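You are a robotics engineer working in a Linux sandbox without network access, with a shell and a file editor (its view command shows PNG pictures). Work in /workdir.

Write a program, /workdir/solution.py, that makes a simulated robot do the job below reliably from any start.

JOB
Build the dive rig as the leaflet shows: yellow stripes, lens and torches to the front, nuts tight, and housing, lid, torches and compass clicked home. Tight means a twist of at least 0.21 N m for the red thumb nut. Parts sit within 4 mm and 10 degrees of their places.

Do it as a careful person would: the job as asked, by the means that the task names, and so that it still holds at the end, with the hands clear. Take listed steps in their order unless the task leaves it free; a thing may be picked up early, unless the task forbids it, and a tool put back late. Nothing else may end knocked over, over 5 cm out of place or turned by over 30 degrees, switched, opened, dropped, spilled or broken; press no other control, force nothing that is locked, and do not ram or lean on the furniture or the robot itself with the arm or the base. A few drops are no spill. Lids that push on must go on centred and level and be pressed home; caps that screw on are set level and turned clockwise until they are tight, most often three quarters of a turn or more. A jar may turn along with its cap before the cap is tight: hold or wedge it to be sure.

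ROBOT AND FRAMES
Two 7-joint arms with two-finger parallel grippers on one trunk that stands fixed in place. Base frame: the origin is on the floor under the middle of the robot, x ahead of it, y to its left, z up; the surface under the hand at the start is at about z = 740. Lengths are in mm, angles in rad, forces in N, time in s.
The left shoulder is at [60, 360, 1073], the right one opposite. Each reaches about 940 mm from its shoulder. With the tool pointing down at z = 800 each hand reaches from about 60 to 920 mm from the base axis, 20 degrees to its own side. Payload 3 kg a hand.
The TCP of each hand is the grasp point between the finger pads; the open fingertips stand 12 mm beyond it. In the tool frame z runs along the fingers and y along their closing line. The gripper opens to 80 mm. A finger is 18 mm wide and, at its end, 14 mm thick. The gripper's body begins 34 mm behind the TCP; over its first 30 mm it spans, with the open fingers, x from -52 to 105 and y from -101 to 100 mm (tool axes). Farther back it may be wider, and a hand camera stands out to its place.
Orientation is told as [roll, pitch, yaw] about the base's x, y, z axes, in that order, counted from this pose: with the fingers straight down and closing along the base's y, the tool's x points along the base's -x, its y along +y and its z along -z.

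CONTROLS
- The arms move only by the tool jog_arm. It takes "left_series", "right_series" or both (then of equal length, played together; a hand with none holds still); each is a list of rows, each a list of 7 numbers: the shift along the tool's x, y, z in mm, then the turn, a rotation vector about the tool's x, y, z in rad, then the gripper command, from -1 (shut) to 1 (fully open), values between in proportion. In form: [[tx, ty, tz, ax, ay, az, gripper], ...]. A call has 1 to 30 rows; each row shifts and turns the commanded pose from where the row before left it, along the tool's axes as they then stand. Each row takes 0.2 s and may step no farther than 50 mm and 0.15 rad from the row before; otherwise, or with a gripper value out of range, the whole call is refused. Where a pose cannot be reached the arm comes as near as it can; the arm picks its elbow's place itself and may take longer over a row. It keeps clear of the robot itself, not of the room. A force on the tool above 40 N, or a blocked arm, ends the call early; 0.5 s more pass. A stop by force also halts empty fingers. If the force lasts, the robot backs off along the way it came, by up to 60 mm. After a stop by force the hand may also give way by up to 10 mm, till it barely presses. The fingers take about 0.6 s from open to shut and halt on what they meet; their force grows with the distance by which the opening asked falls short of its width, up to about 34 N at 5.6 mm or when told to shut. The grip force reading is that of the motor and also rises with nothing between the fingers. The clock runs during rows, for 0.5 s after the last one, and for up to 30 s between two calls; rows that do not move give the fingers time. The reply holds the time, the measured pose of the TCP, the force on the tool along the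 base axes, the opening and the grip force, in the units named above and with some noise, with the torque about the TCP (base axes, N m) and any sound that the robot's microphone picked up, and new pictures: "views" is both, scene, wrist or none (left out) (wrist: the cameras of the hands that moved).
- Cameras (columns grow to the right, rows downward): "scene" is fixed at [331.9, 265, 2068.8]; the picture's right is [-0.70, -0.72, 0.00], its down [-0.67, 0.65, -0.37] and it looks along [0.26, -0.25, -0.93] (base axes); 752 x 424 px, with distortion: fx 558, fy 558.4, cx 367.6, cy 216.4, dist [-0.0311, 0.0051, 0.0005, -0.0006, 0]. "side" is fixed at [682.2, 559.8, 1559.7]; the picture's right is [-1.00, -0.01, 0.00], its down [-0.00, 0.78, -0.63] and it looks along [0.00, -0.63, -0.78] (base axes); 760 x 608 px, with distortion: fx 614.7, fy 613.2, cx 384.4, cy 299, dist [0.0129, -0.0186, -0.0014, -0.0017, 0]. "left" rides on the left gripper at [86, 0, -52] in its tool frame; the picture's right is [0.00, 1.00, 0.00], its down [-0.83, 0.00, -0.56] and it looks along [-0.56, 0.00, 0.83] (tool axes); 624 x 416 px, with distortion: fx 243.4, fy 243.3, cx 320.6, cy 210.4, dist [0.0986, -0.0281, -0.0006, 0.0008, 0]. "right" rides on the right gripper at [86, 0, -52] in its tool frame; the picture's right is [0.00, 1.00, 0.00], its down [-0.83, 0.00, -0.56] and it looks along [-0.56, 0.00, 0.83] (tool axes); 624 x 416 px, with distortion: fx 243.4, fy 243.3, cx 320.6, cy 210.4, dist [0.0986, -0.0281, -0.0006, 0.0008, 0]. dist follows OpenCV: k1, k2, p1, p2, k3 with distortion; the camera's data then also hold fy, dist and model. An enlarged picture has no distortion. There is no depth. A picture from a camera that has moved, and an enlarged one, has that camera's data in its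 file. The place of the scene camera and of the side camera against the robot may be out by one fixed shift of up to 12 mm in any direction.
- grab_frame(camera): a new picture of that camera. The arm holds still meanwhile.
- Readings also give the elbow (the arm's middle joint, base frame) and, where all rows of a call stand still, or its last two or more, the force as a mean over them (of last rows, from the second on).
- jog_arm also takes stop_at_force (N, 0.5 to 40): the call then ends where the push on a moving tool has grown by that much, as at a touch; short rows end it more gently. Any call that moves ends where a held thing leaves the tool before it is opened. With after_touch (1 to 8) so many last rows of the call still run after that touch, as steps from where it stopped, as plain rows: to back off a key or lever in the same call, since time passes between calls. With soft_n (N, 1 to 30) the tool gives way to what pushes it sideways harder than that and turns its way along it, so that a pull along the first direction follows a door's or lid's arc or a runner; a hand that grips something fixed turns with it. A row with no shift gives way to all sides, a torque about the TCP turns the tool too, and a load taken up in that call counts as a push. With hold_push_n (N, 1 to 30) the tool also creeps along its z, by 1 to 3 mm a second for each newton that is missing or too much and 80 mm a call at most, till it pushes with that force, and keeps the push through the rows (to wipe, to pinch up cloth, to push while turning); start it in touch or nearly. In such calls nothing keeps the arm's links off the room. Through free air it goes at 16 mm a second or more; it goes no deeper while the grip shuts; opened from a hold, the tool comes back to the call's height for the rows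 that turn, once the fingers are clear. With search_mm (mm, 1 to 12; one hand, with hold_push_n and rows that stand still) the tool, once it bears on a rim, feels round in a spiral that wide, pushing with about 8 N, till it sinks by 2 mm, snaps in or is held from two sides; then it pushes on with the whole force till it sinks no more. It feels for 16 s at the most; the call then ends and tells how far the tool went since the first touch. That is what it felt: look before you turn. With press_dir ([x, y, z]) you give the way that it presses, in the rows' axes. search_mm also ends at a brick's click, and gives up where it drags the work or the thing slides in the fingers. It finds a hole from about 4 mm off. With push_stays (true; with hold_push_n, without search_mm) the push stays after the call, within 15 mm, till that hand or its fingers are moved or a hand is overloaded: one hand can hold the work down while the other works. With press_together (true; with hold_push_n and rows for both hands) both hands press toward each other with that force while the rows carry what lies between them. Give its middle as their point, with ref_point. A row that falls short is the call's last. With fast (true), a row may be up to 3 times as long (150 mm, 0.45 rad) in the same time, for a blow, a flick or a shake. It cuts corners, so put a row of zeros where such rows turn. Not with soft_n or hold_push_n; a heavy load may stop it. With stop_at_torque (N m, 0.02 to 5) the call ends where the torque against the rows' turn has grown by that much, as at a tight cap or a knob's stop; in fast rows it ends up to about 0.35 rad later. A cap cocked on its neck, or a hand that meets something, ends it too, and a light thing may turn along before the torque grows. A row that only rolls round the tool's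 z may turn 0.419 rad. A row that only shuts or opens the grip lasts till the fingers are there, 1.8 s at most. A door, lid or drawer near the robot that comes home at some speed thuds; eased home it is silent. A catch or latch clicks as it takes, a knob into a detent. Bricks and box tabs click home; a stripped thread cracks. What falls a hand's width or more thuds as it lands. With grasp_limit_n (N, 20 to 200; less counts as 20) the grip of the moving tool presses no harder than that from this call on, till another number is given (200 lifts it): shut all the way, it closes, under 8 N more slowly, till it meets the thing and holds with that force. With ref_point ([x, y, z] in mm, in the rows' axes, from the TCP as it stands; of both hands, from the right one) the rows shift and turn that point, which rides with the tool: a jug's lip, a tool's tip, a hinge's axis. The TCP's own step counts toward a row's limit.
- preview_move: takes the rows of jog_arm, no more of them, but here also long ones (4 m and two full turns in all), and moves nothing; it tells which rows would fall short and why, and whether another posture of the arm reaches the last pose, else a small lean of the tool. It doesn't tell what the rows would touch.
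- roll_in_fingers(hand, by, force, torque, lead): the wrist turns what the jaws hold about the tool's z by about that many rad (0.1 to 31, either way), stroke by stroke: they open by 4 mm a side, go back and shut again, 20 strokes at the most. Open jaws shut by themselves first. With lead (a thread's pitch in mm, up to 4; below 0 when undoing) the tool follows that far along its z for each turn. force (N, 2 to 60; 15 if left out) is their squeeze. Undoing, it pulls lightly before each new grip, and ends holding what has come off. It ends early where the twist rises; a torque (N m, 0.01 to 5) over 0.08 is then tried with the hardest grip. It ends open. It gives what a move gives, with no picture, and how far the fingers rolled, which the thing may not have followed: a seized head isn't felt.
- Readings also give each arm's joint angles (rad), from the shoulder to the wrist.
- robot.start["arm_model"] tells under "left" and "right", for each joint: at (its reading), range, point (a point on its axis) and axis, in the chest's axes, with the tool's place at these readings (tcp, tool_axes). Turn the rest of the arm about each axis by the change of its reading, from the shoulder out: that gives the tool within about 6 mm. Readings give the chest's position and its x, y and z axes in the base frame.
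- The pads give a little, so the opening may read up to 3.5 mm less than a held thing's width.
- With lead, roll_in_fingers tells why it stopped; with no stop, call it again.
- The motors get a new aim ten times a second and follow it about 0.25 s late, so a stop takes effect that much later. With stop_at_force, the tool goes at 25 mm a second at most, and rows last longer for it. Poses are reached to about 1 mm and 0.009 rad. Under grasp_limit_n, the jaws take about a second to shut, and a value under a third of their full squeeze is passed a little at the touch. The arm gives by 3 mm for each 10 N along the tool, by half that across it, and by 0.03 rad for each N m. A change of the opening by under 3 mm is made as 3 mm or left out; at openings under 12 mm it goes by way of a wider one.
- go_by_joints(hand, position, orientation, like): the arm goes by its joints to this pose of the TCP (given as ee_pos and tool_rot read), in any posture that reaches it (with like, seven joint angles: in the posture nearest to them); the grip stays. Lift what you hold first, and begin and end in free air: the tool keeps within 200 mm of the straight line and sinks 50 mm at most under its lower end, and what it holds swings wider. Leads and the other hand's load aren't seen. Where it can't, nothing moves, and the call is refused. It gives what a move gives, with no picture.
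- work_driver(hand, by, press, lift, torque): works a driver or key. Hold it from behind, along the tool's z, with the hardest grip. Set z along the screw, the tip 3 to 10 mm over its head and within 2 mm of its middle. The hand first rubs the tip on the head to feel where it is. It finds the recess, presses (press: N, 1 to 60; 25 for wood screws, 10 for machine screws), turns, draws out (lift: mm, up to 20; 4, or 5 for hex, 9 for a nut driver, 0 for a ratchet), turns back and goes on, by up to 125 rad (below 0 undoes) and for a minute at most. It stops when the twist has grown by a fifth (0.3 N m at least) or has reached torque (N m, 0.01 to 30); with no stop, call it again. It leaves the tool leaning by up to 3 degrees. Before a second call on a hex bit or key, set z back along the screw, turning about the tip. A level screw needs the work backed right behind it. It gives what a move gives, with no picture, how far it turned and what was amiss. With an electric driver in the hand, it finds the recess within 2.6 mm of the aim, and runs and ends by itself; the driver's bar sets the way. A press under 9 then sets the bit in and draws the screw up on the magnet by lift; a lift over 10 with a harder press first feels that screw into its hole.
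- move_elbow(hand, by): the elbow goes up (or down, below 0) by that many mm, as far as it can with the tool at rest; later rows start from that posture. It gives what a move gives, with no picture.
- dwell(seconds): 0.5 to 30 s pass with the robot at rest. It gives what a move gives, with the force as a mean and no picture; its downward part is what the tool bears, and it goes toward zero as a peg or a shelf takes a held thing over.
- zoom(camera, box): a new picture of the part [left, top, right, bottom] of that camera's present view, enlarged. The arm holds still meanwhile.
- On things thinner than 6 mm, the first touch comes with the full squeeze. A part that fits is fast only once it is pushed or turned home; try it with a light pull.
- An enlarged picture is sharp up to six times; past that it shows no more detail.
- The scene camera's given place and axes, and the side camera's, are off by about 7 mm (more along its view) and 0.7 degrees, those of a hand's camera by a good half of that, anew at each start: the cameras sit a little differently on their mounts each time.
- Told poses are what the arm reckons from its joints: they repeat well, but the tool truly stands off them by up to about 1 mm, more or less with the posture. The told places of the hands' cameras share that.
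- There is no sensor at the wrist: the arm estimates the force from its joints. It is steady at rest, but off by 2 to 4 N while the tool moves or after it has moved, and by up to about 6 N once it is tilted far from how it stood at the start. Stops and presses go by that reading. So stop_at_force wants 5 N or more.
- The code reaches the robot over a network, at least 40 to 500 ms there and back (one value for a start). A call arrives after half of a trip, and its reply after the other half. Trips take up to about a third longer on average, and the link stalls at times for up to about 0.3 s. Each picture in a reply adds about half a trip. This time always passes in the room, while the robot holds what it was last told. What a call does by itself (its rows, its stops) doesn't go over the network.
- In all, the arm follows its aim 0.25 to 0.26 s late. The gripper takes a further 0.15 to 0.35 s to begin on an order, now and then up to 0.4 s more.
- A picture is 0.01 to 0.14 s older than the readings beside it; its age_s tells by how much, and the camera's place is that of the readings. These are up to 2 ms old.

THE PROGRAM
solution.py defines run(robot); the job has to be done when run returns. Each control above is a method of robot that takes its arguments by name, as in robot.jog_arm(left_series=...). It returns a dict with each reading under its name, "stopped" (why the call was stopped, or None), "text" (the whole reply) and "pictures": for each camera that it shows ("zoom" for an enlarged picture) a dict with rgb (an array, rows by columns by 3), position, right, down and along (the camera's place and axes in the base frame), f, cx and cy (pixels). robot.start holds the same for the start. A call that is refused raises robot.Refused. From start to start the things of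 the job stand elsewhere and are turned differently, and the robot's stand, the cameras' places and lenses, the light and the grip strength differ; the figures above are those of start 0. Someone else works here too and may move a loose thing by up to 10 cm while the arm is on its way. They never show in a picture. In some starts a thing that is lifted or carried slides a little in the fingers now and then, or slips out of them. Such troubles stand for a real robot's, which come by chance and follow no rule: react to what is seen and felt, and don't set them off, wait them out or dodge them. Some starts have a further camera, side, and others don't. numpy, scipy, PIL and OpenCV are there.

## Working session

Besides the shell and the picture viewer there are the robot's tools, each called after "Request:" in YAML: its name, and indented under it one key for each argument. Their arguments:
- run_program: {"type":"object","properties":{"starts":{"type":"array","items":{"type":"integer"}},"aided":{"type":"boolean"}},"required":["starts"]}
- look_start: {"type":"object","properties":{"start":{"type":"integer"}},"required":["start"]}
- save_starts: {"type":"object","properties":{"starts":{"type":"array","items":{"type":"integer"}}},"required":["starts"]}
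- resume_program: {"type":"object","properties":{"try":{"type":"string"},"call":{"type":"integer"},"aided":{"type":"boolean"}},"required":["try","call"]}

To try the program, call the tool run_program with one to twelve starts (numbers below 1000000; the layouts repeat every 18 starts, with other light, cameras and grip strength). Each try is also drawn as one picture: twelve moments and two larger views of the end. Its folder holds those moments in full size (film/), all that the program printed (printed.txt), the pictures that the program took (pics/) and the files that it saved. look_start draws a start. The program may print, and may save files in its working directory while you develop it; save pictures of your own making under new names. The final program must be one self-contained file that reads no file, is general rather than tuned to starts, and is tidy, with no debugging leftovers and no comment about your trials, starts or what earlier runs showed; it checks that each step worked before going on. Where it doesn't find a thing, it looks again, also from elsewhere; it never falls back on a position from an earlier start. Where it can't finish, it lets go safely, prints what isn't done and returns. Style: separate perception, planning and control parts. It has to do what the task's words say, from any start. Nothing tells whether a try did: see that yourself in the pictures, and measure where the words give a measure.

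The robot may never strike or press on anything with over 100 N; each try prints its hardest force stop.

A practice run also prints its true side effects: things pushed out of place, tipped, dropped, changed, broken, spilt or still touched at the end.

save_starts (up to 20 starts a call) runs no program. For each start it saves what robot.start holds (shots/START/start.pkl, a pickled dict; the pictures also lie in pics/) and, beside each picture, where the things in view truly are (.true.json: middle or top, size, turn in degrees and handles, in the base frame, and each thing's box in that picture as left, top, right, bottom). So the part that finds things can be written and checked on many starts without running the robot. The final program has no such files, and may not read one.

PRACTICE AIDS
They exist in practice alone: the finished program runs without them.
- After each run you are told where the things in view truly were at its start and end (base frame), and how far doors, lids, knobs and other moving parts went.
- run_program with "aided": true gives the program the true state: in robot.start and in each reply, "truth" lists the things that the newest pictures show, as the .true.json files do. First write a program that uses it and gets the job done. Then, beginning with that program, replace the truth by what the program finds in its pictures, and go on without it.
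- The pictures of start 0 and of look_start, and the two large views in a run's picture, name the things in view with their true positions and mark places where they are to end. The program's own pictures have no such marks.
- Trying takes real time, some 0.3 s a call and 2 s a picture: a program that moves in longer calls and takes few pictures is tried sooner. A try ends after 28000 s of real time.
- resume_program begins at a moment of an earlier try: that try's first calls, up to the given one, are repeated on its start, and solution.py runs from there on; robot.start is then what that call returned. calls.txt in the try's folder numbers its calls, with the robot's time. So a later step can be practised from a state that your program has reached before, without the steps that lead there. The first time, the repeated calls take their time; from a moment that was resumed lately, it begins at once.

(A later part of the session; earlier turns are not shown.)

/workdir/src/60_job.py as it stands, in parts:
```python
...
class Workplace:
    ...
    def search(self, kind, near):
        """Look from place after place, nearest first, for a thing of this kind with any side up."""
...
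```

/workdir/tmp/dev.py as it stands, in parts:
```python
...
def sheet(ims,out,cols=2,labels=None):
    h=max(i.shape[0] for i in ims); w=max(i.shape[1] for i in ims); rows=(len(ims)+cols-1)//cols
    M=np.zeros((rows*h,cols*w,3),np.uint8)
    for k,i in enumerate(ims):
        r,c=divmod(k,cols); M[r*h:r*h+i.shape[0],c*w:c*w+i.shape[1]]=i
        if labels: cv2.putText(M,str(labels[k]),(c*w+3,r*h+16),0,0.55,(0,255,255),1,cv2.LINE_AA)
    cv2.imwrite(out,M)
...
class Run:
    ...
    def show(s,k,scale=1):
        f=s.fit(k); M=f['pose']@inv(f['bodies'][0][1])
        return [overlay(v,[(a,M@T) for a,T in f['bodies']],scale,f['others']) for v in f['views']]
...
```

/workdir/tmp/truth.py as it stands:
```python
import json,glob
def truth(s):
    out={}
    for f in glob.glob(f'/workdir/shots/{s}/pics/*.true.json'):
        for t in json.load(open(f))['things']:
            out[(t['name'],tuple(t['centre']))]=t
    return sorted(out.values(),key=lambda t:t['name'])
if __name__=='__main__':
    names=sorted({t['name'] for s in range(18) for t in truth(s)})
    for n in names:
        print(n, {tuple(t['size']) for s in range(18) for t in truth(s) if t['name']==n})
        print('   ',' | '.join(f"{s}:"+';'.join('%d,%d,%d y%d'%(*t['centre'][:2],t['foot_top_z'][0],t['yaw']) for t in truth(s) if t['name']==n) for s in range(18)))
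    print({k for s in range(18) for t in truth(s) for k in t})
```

```bash
cd /workdir; cat src/40_reach.py src/50_arm.py; cat tmp/hooks.py tmp/build.py
```

```text
# ----------------------------------------------------------------------------
# Planning: what an arm reaches, and what the hand would touch
# ----------------------------------------------------------------------------

class Linkage:
    """An arm's joints, for telling which tool poses it reaches with the elbow up."""

    def __init__(self, model, chest):
        self.rest = np.array(model["at"])
        self.low, self.high = np.array(model["range"]).T
        self.points = apply(chest, model["point"])
        self.axes = unit(np.array(model["axis"]) @ chest[:3, :3].T)
        self.tcp = apply(chest, model["tcp"])
        self.tool_axes = np.array(model["tool_axes"]) @ chest[:3, :3].T
        self.side = np.sign(self.points[0, 1])
        self.roll_sign = np.sign(self.axes[6] @ self.tool_axes[2])

    def _chain(self, angles):
        """The tool's place and axes, and each joint's axis and point, for many postures."""
        R, shift, axes, points = np.tile(np.eye(3), (len(angles), 1, 1)), 0.0, [], []
        for k, turn in enumerate((angles - self.rest).T):
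            axes.append(R @ self.axes[k])
            points.append(R @ self.points[k] + shift)
            R = R @ Rotation.from_rotvec(turn[:, None] * self.axes[k]).as_matrix()
            shift = points[-1] - R @ self.points[k]
        return R @ self.tcp + shift, R @ self.tool_axes.T, np.stack(axes, 1), np.stack(points, 1)

    def postures(self, tools):
        """Joint angles for each tool pose, and by how many mm they miss it."""
        angles = np.tile(self.rest * [1, 1, 0, 1, 0, 1, 1], (len(tools), 1))
        freedom = np.array([1, 1, 0.15, 1, 1, 1, 0])
        for _ in range(22):
            tcp, R, axes, points = self._chain(angles)
            miss = np.c_[tools[:, :3, 3] - tcp, 200 * (tools[:, :3, 2] - R[:, :, 2])]
            J = np.concatenate([np.cross(axes, tcp[:, None] - points),
                                200 * np.cross(axes, R[:, None, :, 2])], axis=2) * freedom[:, None]
            step = np.linalg.solve(J @ J.swapaxes(1, 2) + 100 * np.eye(7), J @ miss[..., None])[..., 0]
            angles = angles + freedom * step / np.maximum(np.abs(step).max(axis=1, keepdims=True) / 0.3, 1)
        roll = np.arctan2((tools[:, :3, 0] * R[:, :, 1]).sum(axis=1), (tools[:, :3, 0] * R[:, :, 0]).sum(axis=1))
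        middle = (self.low[6] + self.high[6]) / 2
        angles[:, 6] = middle + wrap(angles[:, 6] + self.roll_sign * roll - middle)
        return angles, norm(miss, axis=1)

    def elbow(self, tool):
        return self._chain(self.postures(tool[None])[0])[3][0, 3]

    def balls(self, angles):
        """The middles of balls that take in the forearm and the wrist, which bulges to one side."""
        _, _, axes, points = self._chain(angles)
        back, aside = np.array([[0, 0], [0, 75], [70, 70], [140, 50], [210, 0], [280, 0], [384, 0]]).T[..., None]
        return points[:, None, 5] + self.side * back * axes[:, None, 4] + aside * axes[:, None, 5]

    def strain(self, tools, relief):
        """A cost for each tool pose: 0 where it is easy, infinite where it is out of reach."""
        angles, miss = self.postures(tools)
        margin = np.minimum(angles - self.low, self.high - angles).min(axis=1)
        balls = self.balls(angles)
        beside = np.minimum(balls[..., 1].min(axis=1) - relief.BALL, (tools[:, 1] @ hand_corners().T).min(axis=1))
        room = np.minimum(beside - relief.wall, -relief.ball_lack(balls))
        across = -self.side * tools[:, 1, 3]
        cost = (2 * ramp(angles[:, 3], 1.1, 0.65) + 2 * ramp(margin, 0.5, 0.15) + ramp(across, -100, 200)
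                + 2 * ramp(room, 60, 15))
        return np.where((miss < 1) & (angles[:, 3] > 0.65) & (margin > 0.15) & (across < 200) & (room > 15),
                        cost, np.inf)

    def roll_room(self, angles):
        """How far the tool can still turn about its own axis in the positive sense."""
        return self.high[6] - angles[6] if self.roll_sign > 0 else angles[6] - self.low[6]

    def turn_to(self, start, angles, goal):
        """The change of yaw from one tool pose to another that keeps the wrist in its range."""
        bearing = [np.arctan2(*(T[:2, 3] - self.points[0, :2])[::-1]) for T in (start, goal)]
        wrist = self.postures(goal[None])[0][0, 6] - angles[6]
        likely = bearing[1] - bearing[0] + np.sign(self.axes[6, 2]) * wrist
        return likely + wrap(bearings(goal)[3] - bearings(start)[3] - likely)


def tool_at(x, y, z, yaw=0.0, pitch=0.0, roll=0.0):
    return pose(x, y, z, yaw, pitch, roll) @ TOOL_DOWN


def tilt(tools):
    """How far tools lean from pointing straight down."""
    return np.arccos(np.clip(-tools[..., 2, 2], -1, 1))


def bearings(tool):
    """A tool's place, its yaw if it were put upright, and the turns about x and y that lean it."""
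    swing = unit(np.cross(-UP, tool[:3, 2])) * tilt(tool)
    return np.r_[tool[:3, 3], heading(twist(np.r_[0, 0, 0, -swing]) @ tool @ TOOL_DOWN), swing[:2]]


def from_bearings(numbers):
    return nudged(tool_at(*numbers[:4]), np.r_[0, 0, 0, numbers[4:], 0])


class Relief:
    """The height of what stands on the table, on a grid of millimetres.

    Each layer has a wider margin round things than the one before. The hand
    comes and goes straight up and down, so it is clear where it is above them.
    """
    CORNER, SIZE = np.array([150, -850]), np.array([1000, 1700])
    CLUTTER, BALL = 85.0, 65.0

    def __init__(self, scene, but=(), closest=1.5):
        margins = (closest, 3, 6, 12)
        top = np.zeros(self.SIZE, np.float32)
        for shape, T in scene.bodies(but) + [f.body for f in scene.fixtures]:
            points = apply(T, shape.skin)
            points = points[points[:, 2] > TABLE + TRAY_FLOOR + 0.5]
            np.maximum.at(top, self.cells(points), points[:, 2])
        top = cv2.morphologyEx(top, cv2.MORPH_CLOSE, np.ones((5, 5), np.uint8))
        self.layers = []
        for before, margin in zip((0,) + margins, margins):
            width = 2 * (int(margin + 0.5) - int(before + 0.5)) + 1
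            top = cv2.dilate(top, cv2.getStructuringElement(cv2.MORPH_ELLIPSE, (width, width)))
            self.layers.append(top + margin / 2)
        self.floor = np.full(self.SIZE, TABLE, np.float32)
        sides = []
        for tray in scene.fixtures[:2]:
            rim = apply(tray.pose, np.c_[outline(tray.kind.shape.high[:2], 0, 1)[0], np.zeros(8)])
            cv2.fillConvexPoly(self.floor, np.int32(self.cells(rim))[::-1].T.copy(), TABLE + TRAY_FLOOR)
            sides.extend(self.cells(rim)[1])
        for beyond in (np.s_[:, :min(sides) - 15], np.s_[:, max(sides) + 15:]):
            for layer in self.layers[2:]:
                layer[beyond] = np.maximum(layer[beyond], TABLE + self.CLUTTER)
        self.wall = scene.table[0][1]

    @cached_property
    def ball_heights(self):
        """How low the middle of a ball can come, on a grid of centimetres."""
        coarse = np.maximum(self.layers[-1], TABLE).reshape(-1, 10, self.SIZE[1] // 10, 10).max(axis=(1, 3))
        rise = self.BALL ** 2 - 100.0 * (np.mgrid[-6:7, -6:7] ** 2).sum(axis=0)
        return grey_dilation(coarse, footprint=rise > 0, structure=np.sqrt(np.maximum(rise, 0)))

    def ball_lack(self, balls):
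        """How far each row of balls would have to rise to be clear."""
        x, y = self.cells(balls.reshape(-1, 3))
        return (self.ball_heights[x // 10, y // 10].reshape(balls.shape[:2]) - balls[..., 2]).max(axis=1)

    def cells(self, points):
        return tuple(np.clip(np.rint(points[:, :2] - self.CORNER).astype(int), 0, self.SIZE - 1).T)

    def lack(self, points, over_floor):
        """For each layer, how far these points would have to rise to be clear."""
        cells = self.cells(points)
        floor = (self.floor[cells] + over_floor - points[:, 2]).max()
        return np.array([max((layer[cells] - points[:, 2]).max(), floor) for layer in self.layers])

    def hand_lack(self, tool, opening):
        """The lack of the fingers and that of the rest of the hand."""
        return np.array([self.lack(apply(tool, finger_points(opening)), 1.0),
                         self.lack(apply(tool, hand_points()), 6.0)])

    @staticmethod
    def crowding(lack):
        """The cost of the margins that the hand does not keep."""
        weights = np.array([[np.inf, 2.0, 0.8, 0.3], [np.inf, 4.0, 1.5, 0.6]])
        return float(weights[lack > 1e-3].sum())

    def cruise(self, way, linkage, opening, load):
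        """The least heights of the TCP at which arm, hand and load pass over things along a way."""
        points = np.concatenate([finger_points(opening)[::3], hand_points()[::2], load])
        lack = np.maximum([self.lack(apply(T, points), 15.0)[-1] for T in way],
                          self.ball_lack(linkage.balls(linkage.postures(way)[0])))
        return way[:, 2, 3] + lack + 12


# ----------------------------------------------------------------------------
# Control: one arm
# ----------------------------------------------------------------------------

class Trouble(Exception):
    """Something did not go as planned."""


class Link:
    """The robot and its newest readings."""

    def __init__(self, robot):
        self.robot, self.reading = robot, robot.start
        self.clicks = 0

    def call(self, control, **arguments):
        try:
            reply = getattr(self.robot, control)(**arguments)
        except self.robot.Refused as refusal:
            raise Trouble(f"{control} was refused: {refusal}") from None
        if "left_ee_pos" in reply:
            self.reading = reply
        self.clicks += any(line.startswith("heard") and ("snap" in line or "click" in line)
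                           for line in reply["text"].splitlines())
        return reply


def eased(length, stride, ramp_rows=3):
    """Shares of a way, row by row, that start and end gently with no row over the stride."""
    for count in range(1, 1000):
        steps = np.minimum(np.minimum(np.arange(count) + 1, count - np.arange(count)), ramp_rows)
        if steps.sum() * stride / ramp_rows >= length:
            return np.cumsum(steps) / steps.sum()


class Arm:
    """An arm with its gripper and its camera."""
    SHUT = 0.0
    FINGER_BOX = [135, 235, 505, 415]

    def __init__(self, link, side):
        self.link, self.side = link, side
        start = link.reading
        chest = pose(*start["chest position"])
        chest[:3, :3] = np.transpose(start["chest axes"])
        self.linkage = Linkage(start["arm_model"][side], chest)
        self.asked = float(WIDEST)
        self.mount, self.grey = CAMERA_MOUNT, None
        self.load = self.in_hand = self.held_width = None

    def read(self, name):
        return np.array(self.link.reading[f"{self.side}_{name}"])

    @property
    def tool(self):
        return tool_at(*self.read("ee_pos"), *self.read("tool_rot")[::-1])

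    @property
    def width(self):
        return float(self.read("width"))

    @property
    def push(self):
        """The upward force on the tool."""
        return float(self.read("ft_force")[2])

    @property
    def holds(self):
        """Whether the fingers still have something between them."""
        return self.width > max(self.held_width - 6, 1.0)

    def jog(self, steps, **options):
        """Play these shifts and turns, a row each. Tells why the arm stopped, if it did."""
        rows = [[*np.round(step, 5).tolist(), self.asked / 40 - 1] for step in steps]
        stopped = None
        while rows and not stopped:
            count = 30 if len(rows) <= 30 or len(rows) > 33 else 26
            stopped = self.link.call("jog_arm", **{f"{self.side}_series": rows[:count]}, **options)["stopped"]
            rows = rows[count:]
        self.carry_along()
        return stopped

    def follow(self, way, rest=1, **options):
        """Lead the tool through these poses."""
        moves = [inv(A) @ B for A, B in zip([self.tool] + way, way)] + [np.eye(4)] * rest
        return self.jog([np.r_[D[:3, 3], turn_between(np.eye(4), D)] for D in moves], **options)

    def roll(self, angle, stride=0.41, **options):
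        """Turn the tool about its own axis; seen from above, a positive angle is clockwise."""
        turns = np.diff(np.r_[0, eased(abs(angle), stride, 2)]) * angle
        return self.jog([[0, 0, 0, 0, 0, turn] for turn in turns], **options)

    def carry_along(self):
        if self.load:
            self.load.pose = self.tool @ self.in_hand

    def line(self, goal, start=None, stride=40.0):
        start = self.tool if start is None else start
        length = max(gap_between(start, goal), stride * norm(turn_between(start, goal)) / 0.1)
        return [blend(start, goal, share) for share in eased(length, stride)]

    def sweep(self, start, goal, stride):
        """A straight way, as a function of its share, on which the wrist turns within its range."""
        a, b = bearings(start), bearings(goal)
        b[3] = a[3] + self.linkage.turn_to(start, self.read("joint angles"), goal)
        length = max(norm(b[:3] - a[:3]), (abs(b[3] - a[3]) + norm(b[4:] - a[4:])) * stride / 0.135)
        return (lambda share: from_bearings(a + share * (b - a))), length

    def go(self, way):
        """Move through free air."""
        def arrived():
            return gap_between(self.tool, way[-1]) < 4 and norm(turn_between(self.tool, way[-1])) < 0.04

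        stopped = self.follow(way)
        if not stopped and not arrived() and gap_between(self.tool, way[-1]) < 20:
            stopped = self.follow(self.line(way[-1]))
        if stopped or not arrived():
            raise Trouble(f"the {self.side} arm did not get through ({stopped})")

    def lift_elbow(self):
        """Bring the elbow back over the arm if it has crept to one side."""
        off = self.linkage.elbow(self.tool) - self.read("elbow")
        if norm(off) > 70 and off[2] > 4:
            before = self.read("elbow")
            self.link.call("move_elbow", hand=self.side, by=float(off[2]))
            TRACE("elbow", before, off.round(), self.read("elbow"))

    def feel(self, goal, force=9.0, slow=0.0):
        """Move straight till a touch, slowly over the last bit. Tells whether it touched."""
        start, length = self.tool, gap_between(self.tool, goal)
        brisk = max(1 - slow / max(length, 0.1), 0.0)
        count = int(max(brisk * length / 8, norm(turn_between(start, goal)) / 0.03)) + 1
        shares = np.r_[np.linspace(0, brisk, count + 1)[1:] if brisk else [],
                       np.linspace(brisk, 1, int(min(slow, length) / 1.2) + 2)[1:] if slow else []]
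        return bool(self.follow([blend(start, goal, share) for share in shares], stop_at_force=force))

    def feel_round(self, force=12.0, reach=3.0):
        """From a touch on a rim, feel round in a spiral for the opening and push down into it."""
        self.follow([], rest=2, hold_push_n=force, search_mm=reach, press_dir=(-self.tool[2, :3]).round(4).tolist())

    def press(self, force, free):
        """Push down with this force over the free reading, then ease off."""
        self.feel(raised(self.tool, -0.55 * force), float(np.clip(force - self.push + free, 5, 40)), slow=20)
        TRACE("pressed", self.read("ft_force"), self.link.clicks)
        for _ in range(3):
            if self.push - free > 6:
                self.follow([raised(self.tool, 0.4 * (self.push - free))], rest=2)

    def set_fingers(self, opening):
        self.asked = float(np.clip(opening, self.SHUT, WIDEST))
        self.follow([], rest=2)

    def view(self, picture):
        view = View(picture, self.tool @ self.mount, self.grey)
        view.blockers = [(finger_shape(round(self.width)), self.tool)]
        return view

    def wide_view(self):
        return self.view(self.link.call("grab_frame", camera=self.side)["pictures"][self.side])

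    def zoomed_view(self, box):
        return self.view(self.link.call("zoom", camera=self.side, box=box)["pictures"]["zoom"])

    def view_of(self, points):
        """An enlarged view that takes in these points."""
        local = apply(inv(self.tool @ self.mount), points)
        uv = np.clip(local[:, :2] / np.maximum(local[:, 2:], 20) * 243 + [312, 208], 0, [624, 416])
        size = np.clip((np.ptp(uv, axis=0) / [3, 2]).max() * 1.1 + 15, 60, 208) * np.array([3, 2])
        corner = np.clip((uv.min(axis=0) + uv.max(axis=0) - size) / 2, 0, [624, 416] - size)
        return self.zoomed_view(np.r_[corner, corner + size].astype(int).tolist())

    def calibrate(self):
        """Learn how the camera sits and how it shows the table. Tells whether that worked."""
        shots = []
        for opening in (60, 20):
            self.set_fingers(opening)
            picture = self.link.call("zoom", camera=self.side, box=self.FINGER_BOX)["pictures"]["zoom"]
            shots.append((View(picture), (opening + self.width) / 2))
        self.set_fingers(WIDEST)
        self.grey = np.median(self.wide_view().rgb[20:110, 200:420], axis=(0, 1))
        mount = camera_mount(shots)
        self.mount = self.mount if mount is None else mount
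        return mount is not None


# ---- development hooks ----
import pickle, time, traceback, os
np.set_printoptions(precision=3, suppress=True, linewidth=200)
_LOG = []; _OUT = []; _T0 = time.process_time()
def _fmt(a):
    if isinstance(a, Fit):
        p = '' if a.pose is None else ' @%.1f,%.1f,%.1f y%.1f l%.2f' % (*a.pose[:3, 3], np.degrees(heading(a.pose)), lean(a.pose))
        return '#%d ' % getattr(a, 'number', -1) + 'e%.2f c%.2f n%d in%.1f x=%s%s' % (a.edges, a.colours, a.count, a.in_picture, ','.join('%.3g' % round(v, 3 if abs(v) < .095 else 2) for v in a.x), p)
    return '%.2f' % a if isinstance(a, float) else str(a)
def TRACE(*a):
    _OUT.append('[%d] ' % len(_LOG) + ' '.join(map(_fmt, a)))
_KNOWN = ('t:', 'left_', 'right_', 'chest ', 'left joints', 'right joints')
class _Rec:
    def __init__(s, robot): s._r = robot; s.start = robot.start; s.Refused = robot.Refused
    def __getattr__(s, name):
        def call(**k):
            r = getattr(s._r, name)(**k)
            _LOG.append((name, k, dict(r)))
            if name not in ('zoom', 'grab_frame'):
                extra = [l for l in r['text'].split('\n') if l.strip() and not l.startswith(_KNOWN + ('stops so far', 'stopped in'))]
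                if extra or r['stopped']: TRACE('   !', name, r.get('t'), (r['stopped'] or '')[:110], '|', ' / '.join(extra)[:330])
            return r
        return call
_FITS = []
_view_init, _fit_pose = View.__init__, fit_pose
def _vi(self, *a, **k): _view_init(self, *a, **k); self.number = len(_LOG) - 1
View.__init__ = _vi
def _names(bodies): return [(next((n for n, k in KINDS.items() if k.__dict__.get('shape') is s), None), T) for s, T in bodies]
def fit_pose(views, bodies, sigma, others=(), frame=None, **o):
    r = _fit_pose(views, bodies, sigma, others, frame, **o); r.number = len(_FITS)
    _FITS.append(dict(views=[(v.number, v.pose, v.grey) for v in views], bodies=_names(bodies), others=_names(others), sigma=sigma, frame=frame, pose=r.pose, score=r.score))
    return r
def _state(b):
    return dict(fix=[(t.kind.name, t.pose) for t in b.scene.fixtures], things=[(t.kind.name, t.pose, t.mounted) for t in b.scene.things],
                arms=[(a.mount, a.grey, a.asked) for a in b.arms], loads=[(b.scene.things.index(a.load), a.in_hand, a.held_width) if a.load in b.scene.things else None for a in b.arms], done={STEPS.index(k): b.scene.things.index(v) for k, v in b.done.items()}, clicked=[STEPS.index(k) for k in b.clicked], lost=[(t.kind.name, t.pose) for t in b.scene.lost], start=_START[0], calls=len(_LOG) + _OFFSET[0])
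def _restore(b, st):
    b.scene.fixtures = [Thing(KINDS[n], T) for n, T in st['fix']]; b.scene.things = [Thing(KINDS[n], T, m) for n, T, m in st['things']]
    for a, (m, g, k) in zip(b.arms, st['arms']): a.mount, a.grey, a.asked = m, g, k
    for a, l in zip(b.arms, st.get('loads', ())):
        if l: a.load, a.in_hand, a.held_width = b.scene.things[l[0]], l[1], l[2]
    b.done = {STEPS[k]: (min(b.scene.named(STEPS[k].part, True), key=lambda t: gap_between(t.pose, b.seat(STEPS[k]))) if v is True else b.scene.things[v]) for k, v in st['done'].items()}
    b.clicked = {STEPS[k] for k in st.get('clicked', [k for k in st['done'] if STEPS[k].clicks])}; b.scene.lost = [Thing(KINDS[n], T) for n, T in st.get('lost', ())]
_STATES = {}; _START = []; _OFFSET = [0]
def CHECKPOINT(b, name):
    name = name or 'T%d' % len(_LOG); _STATES[name] = _state(b); TRACE('=====', name, 't=%s' % b.link.reading['t'], 'cpu %.0f' % (time.process_time() - _T0))
    if name == STOP: raise SystemExit
def run(robot):
    robot = _Rec(robot); st = pickle.loads(RESUME) if RESUME else None
    if st: robot.start = {**st['start'], **robot.start}; _OFFSET[0] = st['calls']
    _START.append({k: v for k, v in robot.start.items() if k not in ('pictures', 'truth')})
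    try:
        b = Builder(robot)
        if st:
            _restore(b, st)
            for a in b.arms: b.persist(b.empty_hand, a)
        try: b.build()
        except Trouble as e: _OUT.append('GAVE UP %s' % e); print(_OUT[-1])
        b.withdraw(); print('not done', b.not_done())
    except SystemExit: pass
    except Trouble as e: _OUT.append('GAVE UP %s' % e); print(_OUT[-1])
    except BaseException: _OUT.append(traceback.format_exc()[-1200:]); print(_OUT[-1][-200:])
    finally:
        open('trace.txt', 'w').write('\n'.join(_OUT) + '\n'); pickle.dump(_STATES, open('states.pkl', 'wb'))
        for n, k, r in _LOG:
            for p in r['pictures'].values(): p['rgb'] = cv2.imencode('.jpg', np.asarray(p['rgb']), [1, 97])[1]
        pickle.dump((_START[0], _LOG, _FITS), open('log.pkl', 'wb')); print('calls', len(_LOG), 't', b.link.reading['t'], 'cpu %.0f' % (time.process_time() - _T0))
"""python tmp/build.py [stop=NAME] [resume=RUN:NAME] | final"""
import glob,sys,pickle,re
src=''.join(open(f).read() for f in sorted(glob.glob('/workdir/src/*.py')))
o=dict(a.split('=') for a in sys.argv[1:] if '=' in a)
if 'final' in sys.argv:
    src=re.sub(r'(?m)^ *(TRACE|CHECKPOINT)\(.*\n','',src)
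else:
    st=None
    if 'resume' in o:
        d,n=o['resume'].split(':'); s=pickle.load(open(f'/workdir/runs/{d}/states.pkl','rb'))[n]; st=pickle.dumps(s); print('resume at call',s['calls'])
    src+=open('/workdir/tmp/hooks.py').read()+(open('/workdir/tmp/'+o['extra']).read() if 'extra' in o else '')+f'STOP={o.get("stop")!r}\nRESUME={st!r}\n'
compile(src,'solution.py','exec'); open('/workdir/solution.py','w').write(src)
```

```bash
cd /workdir; cat tmp/tr.sh; cat tmp/v.py | head -60; cat tmp/t19.py; grep -n "TROUBLE\|GAVE" runs/026_start41/trace.txt | cut -c1-160 | head -30
```

```text
#!/bin/bash
# tr.sh RUN [from-pattern] [to-pattern]
sed -n "/${2:-.}/,/${3:-ZZZ}/p" /workdir/runs/$1*/trace.txt | grep -v "confirm\|^   *[~^Fsr]" | sed 's/ @.*//; s/stopped in row.*|/STOP |/' | cut -c1-${W:-150}
"""v.py RUN fits... -> m1.png ; v.py RUN c A B ; v.py RUN p calls..."""
from dev import *
R=Run(sys.argv[1]); a=sys.argv[2:]
if a[0]=='c': R.calls(int(a[1]),int(a[2]))
elif a[0]=='p': sheet([R.view(int(n)-1).rgb[::-1,::-1,::-1] for n in a[1:]],'/workdir/tmp/m1.png',2,a[1:])
else:
    ims=[(im,k) for k in a for im in R.show(int(k))]; sheet([i for i,k in ims],'/workdir/tmp/m1.png',2,[k for i,k in ims])
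from dev import *
import time,types
st=pickle.load(open('/workdir/shots/0/start.pkl','rb'))
chest=np.eye(4); chest[:3,:3]=np.array(st['chest axes']).T; chest[:3,3]=st['chest position']
arms=[types.SimpleNamespace(side=h,linkage=Linkage(st['arm_model'][h],chest)) for h in ('left','right')]
def scene_of(s):
    F,Tn=pickle.load(open(f'/workdir/tmp/scene{s}.pkl','rb')); sc=Scene(); sc.fixtures=[Thing(KINDS[n],T) for n,T in F]
    sc.things=[Thing(KINDS[n],T) for n,T in Tn if n in('compass','bar')]
    sc.things+=[Thing(KINDS[n],T) for n,T in true_poses(s) if n!='bar' or not sc.named('bar')]
    return sc
def scene_run(run,name):
    S=pickle.load(open(glob.glob(f'/workdir/runs/{run}')[0]+'/states.pkl','rb'))[name]; sc=Scene()
    sc.fixtures=[Thing(KINDS[n],T) for n,T in S['fix']]; sc.things=[Thing(KINDS[n],T,m) for n,T,m in S['things']]; return sc
def sp(T): return np.sign(T[2,0])*tilt(T)
def show(name,p,goals=None):
    if not p: return name[:4]+' NONE'
    a=p.thing.pose@p.pick.turn@p.grasp.tool; b=p.place.goal@p.grasp.tool
    return '%s %s c%.1f w%.0f %.2f>%.2f'%(name[:4],p.arm.side[0],p.cost,p.grasp.width,sp(a),sp(b))+(' d%.0f'%p.place.drop if p.place.drop else '')+(' g%.2f'%lean(p.place.goal@inv(p.place.rest)) if lean(p.place.goal@inv(p.place.rest))>.01 else '')+(' T' if p.place.rest[2,3]<741 or abs(p.place.rest[1,3])>200 else '')
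if __name__=='__main__':
  for s in sys.argv[1:]:
    sc=scene_of(int(s)) if s.isdigit() else scene_run(s,'base'); t0=time.time(); base=sc.named('base')[0]; out=[]
    goal=sc.bench; p=Planner(sc,arms,base).route(Goals(goal[None],goal[None],0,.63)); out.append(show('base',p)); base.pose=goal; base.mounted=True
    for step in STEPS:
        goal=sc.named(step.carrier,True)[0].pose@step.seat
        g=step.goals(goal); p=next_transfer(sc,arms,sc.named(step.part),g)
        while p and not g.has(p.place.rest): out.append(show(p.thing.kind.name,p)); p.thing.pose=p.place.rest; p=next_transfer(sc,arms,sc.named(step.part),g)
        t=p.thing if p else sc.named(step.part)[0]; out.append(show(step.part,p)); t.pose=goal; t.mounted=True
    print(s,'%.0fs'%(time.time()-t0),' | '.join(out))
68:[79] TROUBLE dropped on purpose
131:[152] TROUBLE dropped on purpose
139:[166] TROUBLE there is no way to take the filter
144:[176] TROUBLE there is no way to take the filter
149:[186] TROUBLE there is no way to take the filter
155:[196] TROUBLE there is no way to take the filter
161:[206] TROUBLE there is no way to take the filter
168:[216] TROUBLE there is no way to take the filter
173:[226] TROUBLE there is no way to take the filter
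175:GAVE UP there is no way to take the filter
```

```bash
cd /workdir; cat tmp/dev.py; cat tmp/x_fuzz.py; cat tmp/ed.py; grep -n "TROUBLE\|GAVE" runs/026_start42/trace.txt | cut -c1-160 | head -30
```

```text
import glob,pickle,sys,json,os
def load(upto='99'):
    g={'__name__':'lib'}
    import types; m=types.ModuleType('lib'); sys.modules['lib']=m
    for f in sorted(glob.glob('/workdir/src/*.py')):
        if os.path.basename(f)[:2]<=upto: exec(compile(open(f).read(),f,'exec'),m.__dict__)
    return m
lib=load()
lib.TRACE=lib.CHECKPOINT=lambda *a:None
from lib import *
def overlay(view,items,scale=2,others=(),crop=None,col=(0,255,0)):
    im=cv2.resize(view.rgb[:,:,::-1],None,fx=scale,fy=scale,interpolation=cv2.INTER_CUBIC).copy()
    C=inv(view.pose); alluv=[]
    for k,(sh,T) in enumerate(items):
        s=Sighting(view,sh,C@T,[(a,C@b) for j,(a,b) in enumerate(items) if j!=k]+[(a,C@b) for a,b in list(others)+view.blockers],most=3000)
        for u in (s.uv+0.5)*scale-0.5: cv2.circle(im,(int(u[0]*16),int(u[1]*16)),12,col,-1,cv2.LINE_AA,4)
    return im[::-1,::-1].copy()
def sheet(ims,out,cols=2,labels=None):
    h=max(i.shape[0] for i in ims); w=max(i.shape[1] for i in ims); rows=(len(ims)+cols-1)//cols
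    M=np.zeros((rows*h,cols*w,3),np.uint8)
    for k,i in enumerate(ims):
        r,c=divmod(k,cols); M[r*h:r*h+i.shape[0],c*w:c*w+i.shape[1]]=i
        if labels: cv2.putText(M,str(labels[k]),(c*w+3,r*h+16),0,0.55,(0,255,255),1,cv2.LINE_AA)
    cv2.imwrite(out,M)
def ring_report(views,shape,T,others=(),reach=12,width=3.0,minn=25):
    """fit each ring's radius, height, and (x,y) offsets, core"""
    acc={}
    for v in views:
        C=inv(v.pose); s=Sighting(v,shape,C@T,[(a,C@b) for a,b in others],most=6000)
        if len(s.uv)<3: continue
        s.scan(reach); tag=shape.tag[s.index]
        for key in {tuple(t) for t in tag}:
            m=(tag==key).all(1); sol=shape.solids[key[0]]; Rm=sol.at[:3,:3]
            t=shape.tangent[s.index[m]]; out=np.cross(t,Rm[:,2])
            if key[1]<0: out=unit(shape.left[s.index[m]]+shape.right[s.index[m]])
            ol=out@Rm; P=s.points[m]
            dirs=[out,np.tile(Rm[:,2],(m.sum(),1)),np.sign(ol[:,:1])*(abs(ol[:,:1])>.05)*Rm[:,0],np.sign(ol[:,1:2])*(abs(ol[:,1:2])>.05)*Rm[:,1],np.tile(Rm[:,0],(m.sum(),1)),np.tile(Rm[:,1],(m.sum(),1))]
            J=np.column_stack([((v.pixels(apply(C@T,P+.01*d))-s.uv[m])*s.across[m]).sum(1)/.01 for d in dirs])
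            acc.setdefault(key,[]).append((J,s.steps[m],s.strength[m]))
    for key in sorted(acc):
        J,st,w0=(np.concatenate(c) for c in zip(*acc[key])); sol=shape.solids[key[0]]
        if len(J)<minn: continue
        rect=max(sol.core)>0
        sg=np.array([1e-3 if rect else 1,1,1 if rect else 1e-3,1 if rect else 1e-3,1,1]); x=np.zeros(6)
        for wd in [width]*6+[width*.6]*5+[1.2]*5+[.8]*6:
            off=st-(J@x)[:,None]; w=w0*np.exp(-.5*(off/wd)**2); tt=w.sum(1); o=(w*off).sum(1)/(tt+1e-9); ww=tt/(tt+.15)
            H=J.T@(J*ww[:,None])+np.diag(3/sg**2); x=x+np.linalg.solve(H,J.T@(ww*o)-3*x/sg**2)
        pr=sol.profile[key[1]] if key[1]>=0 else (0,0)
        size='half %.2f %.2f'%(sol.core[0]+pr[0]+x[2],sol.core[1]+pr[0]+x[3]) if rect else 'r %.2f'%(pr[0]+x[0])
        print('  solid %d ring %2d %-14s -> %s z %.2f off %.2f %.2f  n=%d agree %.2f'%(*key,tuple(pr),size,pr[1]+x[1],x[4],x[5],len(J),ww.mean()/.85))
from truth import truth
def meas(r,h): return pose(*r[h+'_ee_pos'],*r[h+'_tool_rot'][::-1])@TOOL_DOWN
@lru_cache(None)
def run8():
    S,C,B=pickle.load(open('/workdir/tmp/ba.pkl','rb')); out={}
    for n,h,p,r in pickle.load(open('/workdir/runs/008_start0/log.pkl','rb')):
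        if h+'_ee_pos' not in r: continue
        v=View(p,meas(r,h)@CAMERA_MOUNT@twist(C['010_start0',h][:6]),np.array({'left':[185,187,178.],'right':[135,140,138.]}[h])); v.hand=h; v.name=n; out.setdefault(n.rsplit('_',1)[0],[]).append(v)
    return out
def crop(view,items,size=310,margin=1.15,draw=True,centre=None,half=None,gamma=.7):
    sh,T=items[0]; C=inv(view.pose)
    uv=view.pixels(apply(C@T,sh.edge)); uv=uv[view.inside(uv)]
    c=(uv.min(0)+uv.max(0))/2; h=(uv.max(0)-uv.min(0)).max()/2*margin; k=size/2/h
    M=np.array([[-k,0,size/2+k*c[0]],[0,-k,size/2+k*c[1]]]); im=cv2.warpAffine((255*(view.rgb[:,:,::-1]/255.)**gamma).astype(np.uint8),M,(size,size),flags=cv2.INTER_CUBIC)
    if draw:
      for j,(sh,T) in enumerate(items):
        s=Sighting(view,sh,C@T,[(a,C@b) for i,(a,b) in enumerate(items) if i!=j]+[(a,C@b) for a,b in view.blockers],most=3000)
        for u in s.uv@M[:,:2].T+M[:,2]: cv2.circle(im,(int(u[0]*16),int(u[1]*16)),12,(0,255,0),-1,cv2.LINE_AA,4)
    return im
def survey_views(s):
    S,C,B=pickle.load(open('/workdir/tmp/ba.pkl','rb')); d='010_start0' if s==0 else f'011_start{s}'; out={}
    L=pickle.load(open(f'/workdir/runs/{d}/log.pkl','rb')); grey={}
    for n,h,p,r in L:
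        if n[:4]=='wide': grey.setdefault(h,[]).append(p['rgb'][20:110,200:420].reshape(-1,3))
    for n,h,p,r in L:
        if n[:4] in('wide','zoom'):
            v=View(p,meas(r,h)@CAMERA_MOUNT@twist(C[d,h][:6]),np.median(np.concatenate(grey[h]),axis=0)); v.hand=h; v.tool=meas(r,h); out[n,h]=v
    return out
def ortho(v,z,x0,x1,y0,y1,k=1.0):
    X,Y=np.meshgrid(np.arange(x1,x0,-1/k),np.arange(y1,y0,-1/k),indexing='ij'); uv=v.project(np.stack([X,Y,X*0+z],-1)).astype(np.float32)
    im=cv2.remap(v.rgb[:,:,::-1].copy(),uv[...,0],uv[...,1],cv2.INTER_CUBIC)
    for x in range(int(np.ceil(x0/50))*50,x1,50): cv2.line(im,(0,int((x1-x)*k)),(6,int((x1-x)*k)),(0,255,255)); cv2.putText(im,str(x),(8,int((x1-x)*k)+4),0,.35,(0,255,255))
    for y in range(int(np.ceil(y0/50))*50,y1,50): cv2.line(im,(int((y1-y)*k),0),(int((y1-y)*k),6),(0,255,255)); cv2.putText(im,str(y),(int((y1-y)*k)-10,16),0,.35,(0,255,255))
    return im
KEY={'rig base':'base','trim weight':'weight','hand grip':'grip','rig camera':'camera','filter':'filter','top bar':'bar','float':'float','rig housing':'housing','housing lid':'lid','thumb nut':'nut','torch':'torch'}
def true_poses(s):
    out=[]
    for t in truth(s):
        k=[v for n,v in KEY.items() if n in t['name']][0]; T=pose(*t['centre'][:2],t['foot_top_z'][0],np.radians(t['yaw']))
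        out.append((k,T@pose(y=4.5) if k=='housing' else T))
    return out
def with_fingers(V):
    for v in V.values(): v.blockers=[(finger_shape(80),v.tool)]
    return V
class Run:
    def __init__(s,name):
        s.dir=glob.glob(f'/workdir/runs/{name}*')[0]; s.start,s.log,s.fits=pickle.load(open(s.dir+'/log.pkl','rb'))
    def reading(s,n):
        return next(r for _,_,r in s.log[n::-1] if 'left_ee_pos' in r)
    def view(s,n,place=None,grey=None):
        name,k,r=s.log[n]; p=dict(next(iter(r['pictures'].values()))); p['rgb']=cv2.imdecode(p['rgb'],1); h=k['camera']; rd=s.reading(n)
        v=View(p,place if place is not None else meas(rd,h)@CAMERA_MOUNT,grey); v.tool=meas(rd,h); v.blockers=[(finger_shape(round(rd[h+'_width'])),v.tool)]; return v
    def fit(s,k):
        f=dict(s.fits[k]); f['views']=[s.view(*v) for v in f['views']]
        for key in('bodies','others'): f[key]=[(KINDS[n].shape,T) for n,T in f[key] if n]
        return f
    def show(s,k,scale=1):
        f=s.fit(k); M=f['pose']@inv(f['bodies'][0][1])
        return [overlay(v,[(a,M@T) for a,T in f['bodies']],scale,f['others']) for v in f['views']]
    def calls(s,a,b,h=None):
        for n in range(a-1,min(b,len(s.log))):
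            name,k,r=s.log[n]
            if 'left_ee_pos' not in r: continue
            hh=h or k.get('hand') or ('left' if 'left_series' in k else 'right'); rows=np.array(k.get(hh+'_series',[[0]*7]))
            print(n+1,name[:4],hh[0],len(rows),rows[:,:3].sum(0).round(1),k.get('stop_at_force',''),'t',r['t'],r[hh+'_ee_pos'],r[hh+'_tool_rot'],'F',r[hh+'_ft_force'],'M',r[hh+'_wrist_torque'],'w',r[hh+'_width'],'STOP' if r['stopped'] else '')
# development only: open the fingers at a random moment of a carry, at most once for each part
_go = Arm.go; _dropped = set(); _rng = []
def _go2(self, way):
    if not _rng: _rng.append(np.random.default_rng(int(abs(_START[0]['left_ee_pos'][1] * 1000 + _START[0]['right_ee_pos'][0] * 10)) + SEED))
    t = self.load; rng = _rng[0]
    key = t and (t.kind.name, sum(x.mounted for x in _B[0].scene.things))
    if not t or key in _dropped or len(way) < 6: return _go(self, way)
    _dropped.add(key)
    if rng.random() > CHANCE.get(t.kind.name, CHANCE['']): return _go(self, way)
    k = 1 + int((len(way) - 4) * rng.random() ** 1.5)
    self.follow(way[:k], rest=0); self.asked = self.width + 6; TRACE('DROPPED', t.kind.name, t.pose[:3, 3].round())
    self.follow(way[k:k + 4])
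    raise Trouble('dropped on purpose')
Arm.go = _go2
_B = []; _init = Builder.__init__
def _init2(self, robot): _init(self, robot); _B.append(self)
Builder.__init__ = _init2
def sub(f,a,b):
    f='/workdir/src/'+f; s=open(f).read(); assert s.count(a)==1,(f,s.count(a),a); open(f,'w').write(s.replace(a,b))
def between(f,a,b,new):
    """replace from a up to (not including) b; b=None: to the end"""
    f='/workdir/src/'+f; s=open(f).read(); assert s.count(a)==1,(f,s.count(a),a); i=s.index(a); j=len(s) if b is None else s.index(b,i+1); open(f,'w').write(s[:i]+new+s[j:])
86:[101] TROUBLE dropped on purpose
122:[150] TROUBLE dropped on purpose
198:[269] TROUBLE dropped on purpose
252:[343] TROUBLE dropped on purpose
365:[602] TROUBLE dropped on purpose
431:[677] TROUBLE dropped on purpose
444:[701] TROUBLE the right arm did not get through (stopped in row 8 (right hand): the held thing left the tool; the commanded pose is now the measured one)
504:[789] TROUBLE dropped on purpose
512:[803] TROUBLE there is no way to take the torch
521:[813] TROUBLE there is no way to take the torch
529:[823] TROUBLE there is no way to take the torch
544:[833] TROUBLE there is no way to take the torch
553:[843] TROUBLE there is no way to take the torch
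561:[853] TROUBLE there is no way to take the torch
570:[863] TROUBLE there is no way to take the torch
572:GAVE UP there is no way to take the torch
```

```bash
cd /workdir; sed -n '129,146p' runs/026_start41/trace.txt | cut -c1-200; sed -n '503,522p' runs/026_start42/trace.txt | cut -c1-200; cd tmp; python - <<'E'
from dev import *
ims=[]
for run,pat in (('026_start41','fallen filter'),('026_start42','fallen torch')):
    R=Run(run); import re
    L=[l for l in open(R.dir+'/trace.txt') if pat in l]
    k=int(re.search(r'#(\d+)',L[-1]).group(1)); print(L[-1])
    ims+=R.show(k)[:4]
sheet([cv2.resize(i,(480,320)) for i in ims],'/workdir/tmp/m1.png',4)
E
```

```text
[149] gripped 3.40 [-0.5 -0.7 -0.3]
[151] DROPPED filter [519. 297. 769.]
[152] TROUBLE dropped on purpose
[152] ===== T152 t=323.1 cpu 72
[158] rig #271 e0.76 c0.74 n543 in1.0 x=-0.98,-0.76,-0.72,0.001 @482.2,0.7,739.4 y-90.2 l0.00
[160] suspect filter orange [411. 647. 755.] None
[160] suspect filter orange [430. 653. 755.] None
[160] suspect filter orange [451. 656. 755.] #276 e0.56 c0.56 n125 in1.0 x=0.008,0.057,-0.21,0.003,-0.014,-0.002 @491.4,657.8,773.9 y-88.7 l1.75
[160] suspect filter orange [559. 306. 755.] #283 e0.74 c0.76 n125 in1.0 x=0.046,0.079,-0.31,0.002,0.019,0.001 @534.5,302.8,765.6 y-1.2 l1.39
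[166] fallen filter #297 e0.71 c0.94 n500 in1.0 x=0.067,0.013,-0.006,-0.001,0.001,0.3 @533.8,303.1,761.5 y-1.3 l1.56
[166] TROUBLE there is no way to take the filter
[166] ===== T166 t=343.1 cpu 79
[168] rig #298 e0.77 c0.79 n518 in1.0 x=0.41,-0.032,-0.21,0.001 @482.2,0.3,739.2 y-90.1 l0.00
[170] suspect filter orange [555. 308. 755.] #305 e0.77 c1.00 n107 in1.0 x=0.012,0.011,-0.046,0,-0.002,-0 @574.5,311.9,766.6 y-150.0 l1.70
[176] fallen filter #316 e0.78 c1.00 n500 in1.0 x=-0.005,0.003,-0.002,0,0,-0.3 @534.0,303.2,760.7 y-16.6 l1.57
[176] TROUBLE there is no way to take the filter
[176] ===== T176 t=359.8 cpu 85
[178] rig #320 e0.79 c0.74 n536 in1.0 x=-0.053,-0.21,-0.006,-0.001 @482.0,0.4,739.2 y-90.2 l0.00
[788] DROPPED torch [ 810. -261.  774.]
[789] TROUBLE dropped on purpose
[789] ===== T789 t=1571.1 cpu 178
[795] rig #665 e0.70 c0.81 n695 in1.0 x=0.16,-1.02,-0.17,-0.017 @478.0,1.3,739.5 y-90.5 l0.00
[797] suspect torch black [ 705. -505.  755.] None
[797] suspect torch black [ 723. -204.  755.] #672 e0.66 c0.94 n446 in1.0 x=-0.73,0.27,0.045,-0.002,-0.028,0.001 @743.5,-233.3,765.4 y76.3 l1.71
[797] suspect torch black [1009.  138.  755.] None
[797] suspect torch red [ 707. -206.  755.] #679 e0.64 c0.96 n462 in1.0 x=-1.22,0.5,0.14,0,-0.005,-0.005 @743.1,-233.4,768.5 y79.2 l1.74
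[803] fallen torch #687 e0.70 c0.98 n1814 in1.0 x=-0.002,0,0.002,0,0,-0 @743.4,-233.0,767.6 y79.1 l1.75
[803] TROUBLE there is no way to take the torch
[803] ===== T803 t=1595.0 cpu 186
[805] rig #694 e0.75 c0.79 n698 in1.0 x=-0.012,0.11,0.049,-0.001 @478.1,1.3,739.5 y-90.5 l0.00
[807] suspect torch black [ 714. -506.  755.] None
[807] suspect torch black [ 691. -221.  755.] #701 e0.63 c0.94 n446 in1.0 x=-0.48,0.17,0.012,-0,-0.021,-0.002 @743.5,-233.5,765.2 y75.6 l1.72
[807] suspect torch black [ 725. -205.  755.] #708 e0.63 c0.94 n446 in1.0 x=-0.3,0.057,-0.021,-0.001,-0.022,0.002 @743.6,-233.5,764.5 y75.0 l1.72
[807] suspect torch black [1004.  132.  755.] None
[807] suspect torch red [ 705. -207.  755.] #715 e0.64 c0.94 n446 in1.0 x=-0.16,0.033,-0.008,-0.001,-0.013,0.002 @743.6,-233.5,764.3 y76.0 l1.72
[813] fallen torch #725 e0.70 c0.99 n1813 in1.0 x=-0.011,0.003,0.007,0,-0.29,-0 @743.5,-232.9,768.2 y80.0 l1.75
[813] TROUBLE there is no way to take the torch
[813] ===== T813 t=1617.0 cpu 195
[226] fallen filter #441 e0.75 c1.00 n500 in1.0 x=0.003,-0.002,-0.006,-0.3,0,-0 @573.1,310.7,761.5 y-12.6 l1.58

[863] fallen torch #898 e0.70 c0.98 n1812 in1.0 x=0.006,0.005,-0.008,-0,-0.001,0.3 @743.6,-232.8,768.4 y80.2 l1.76
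```

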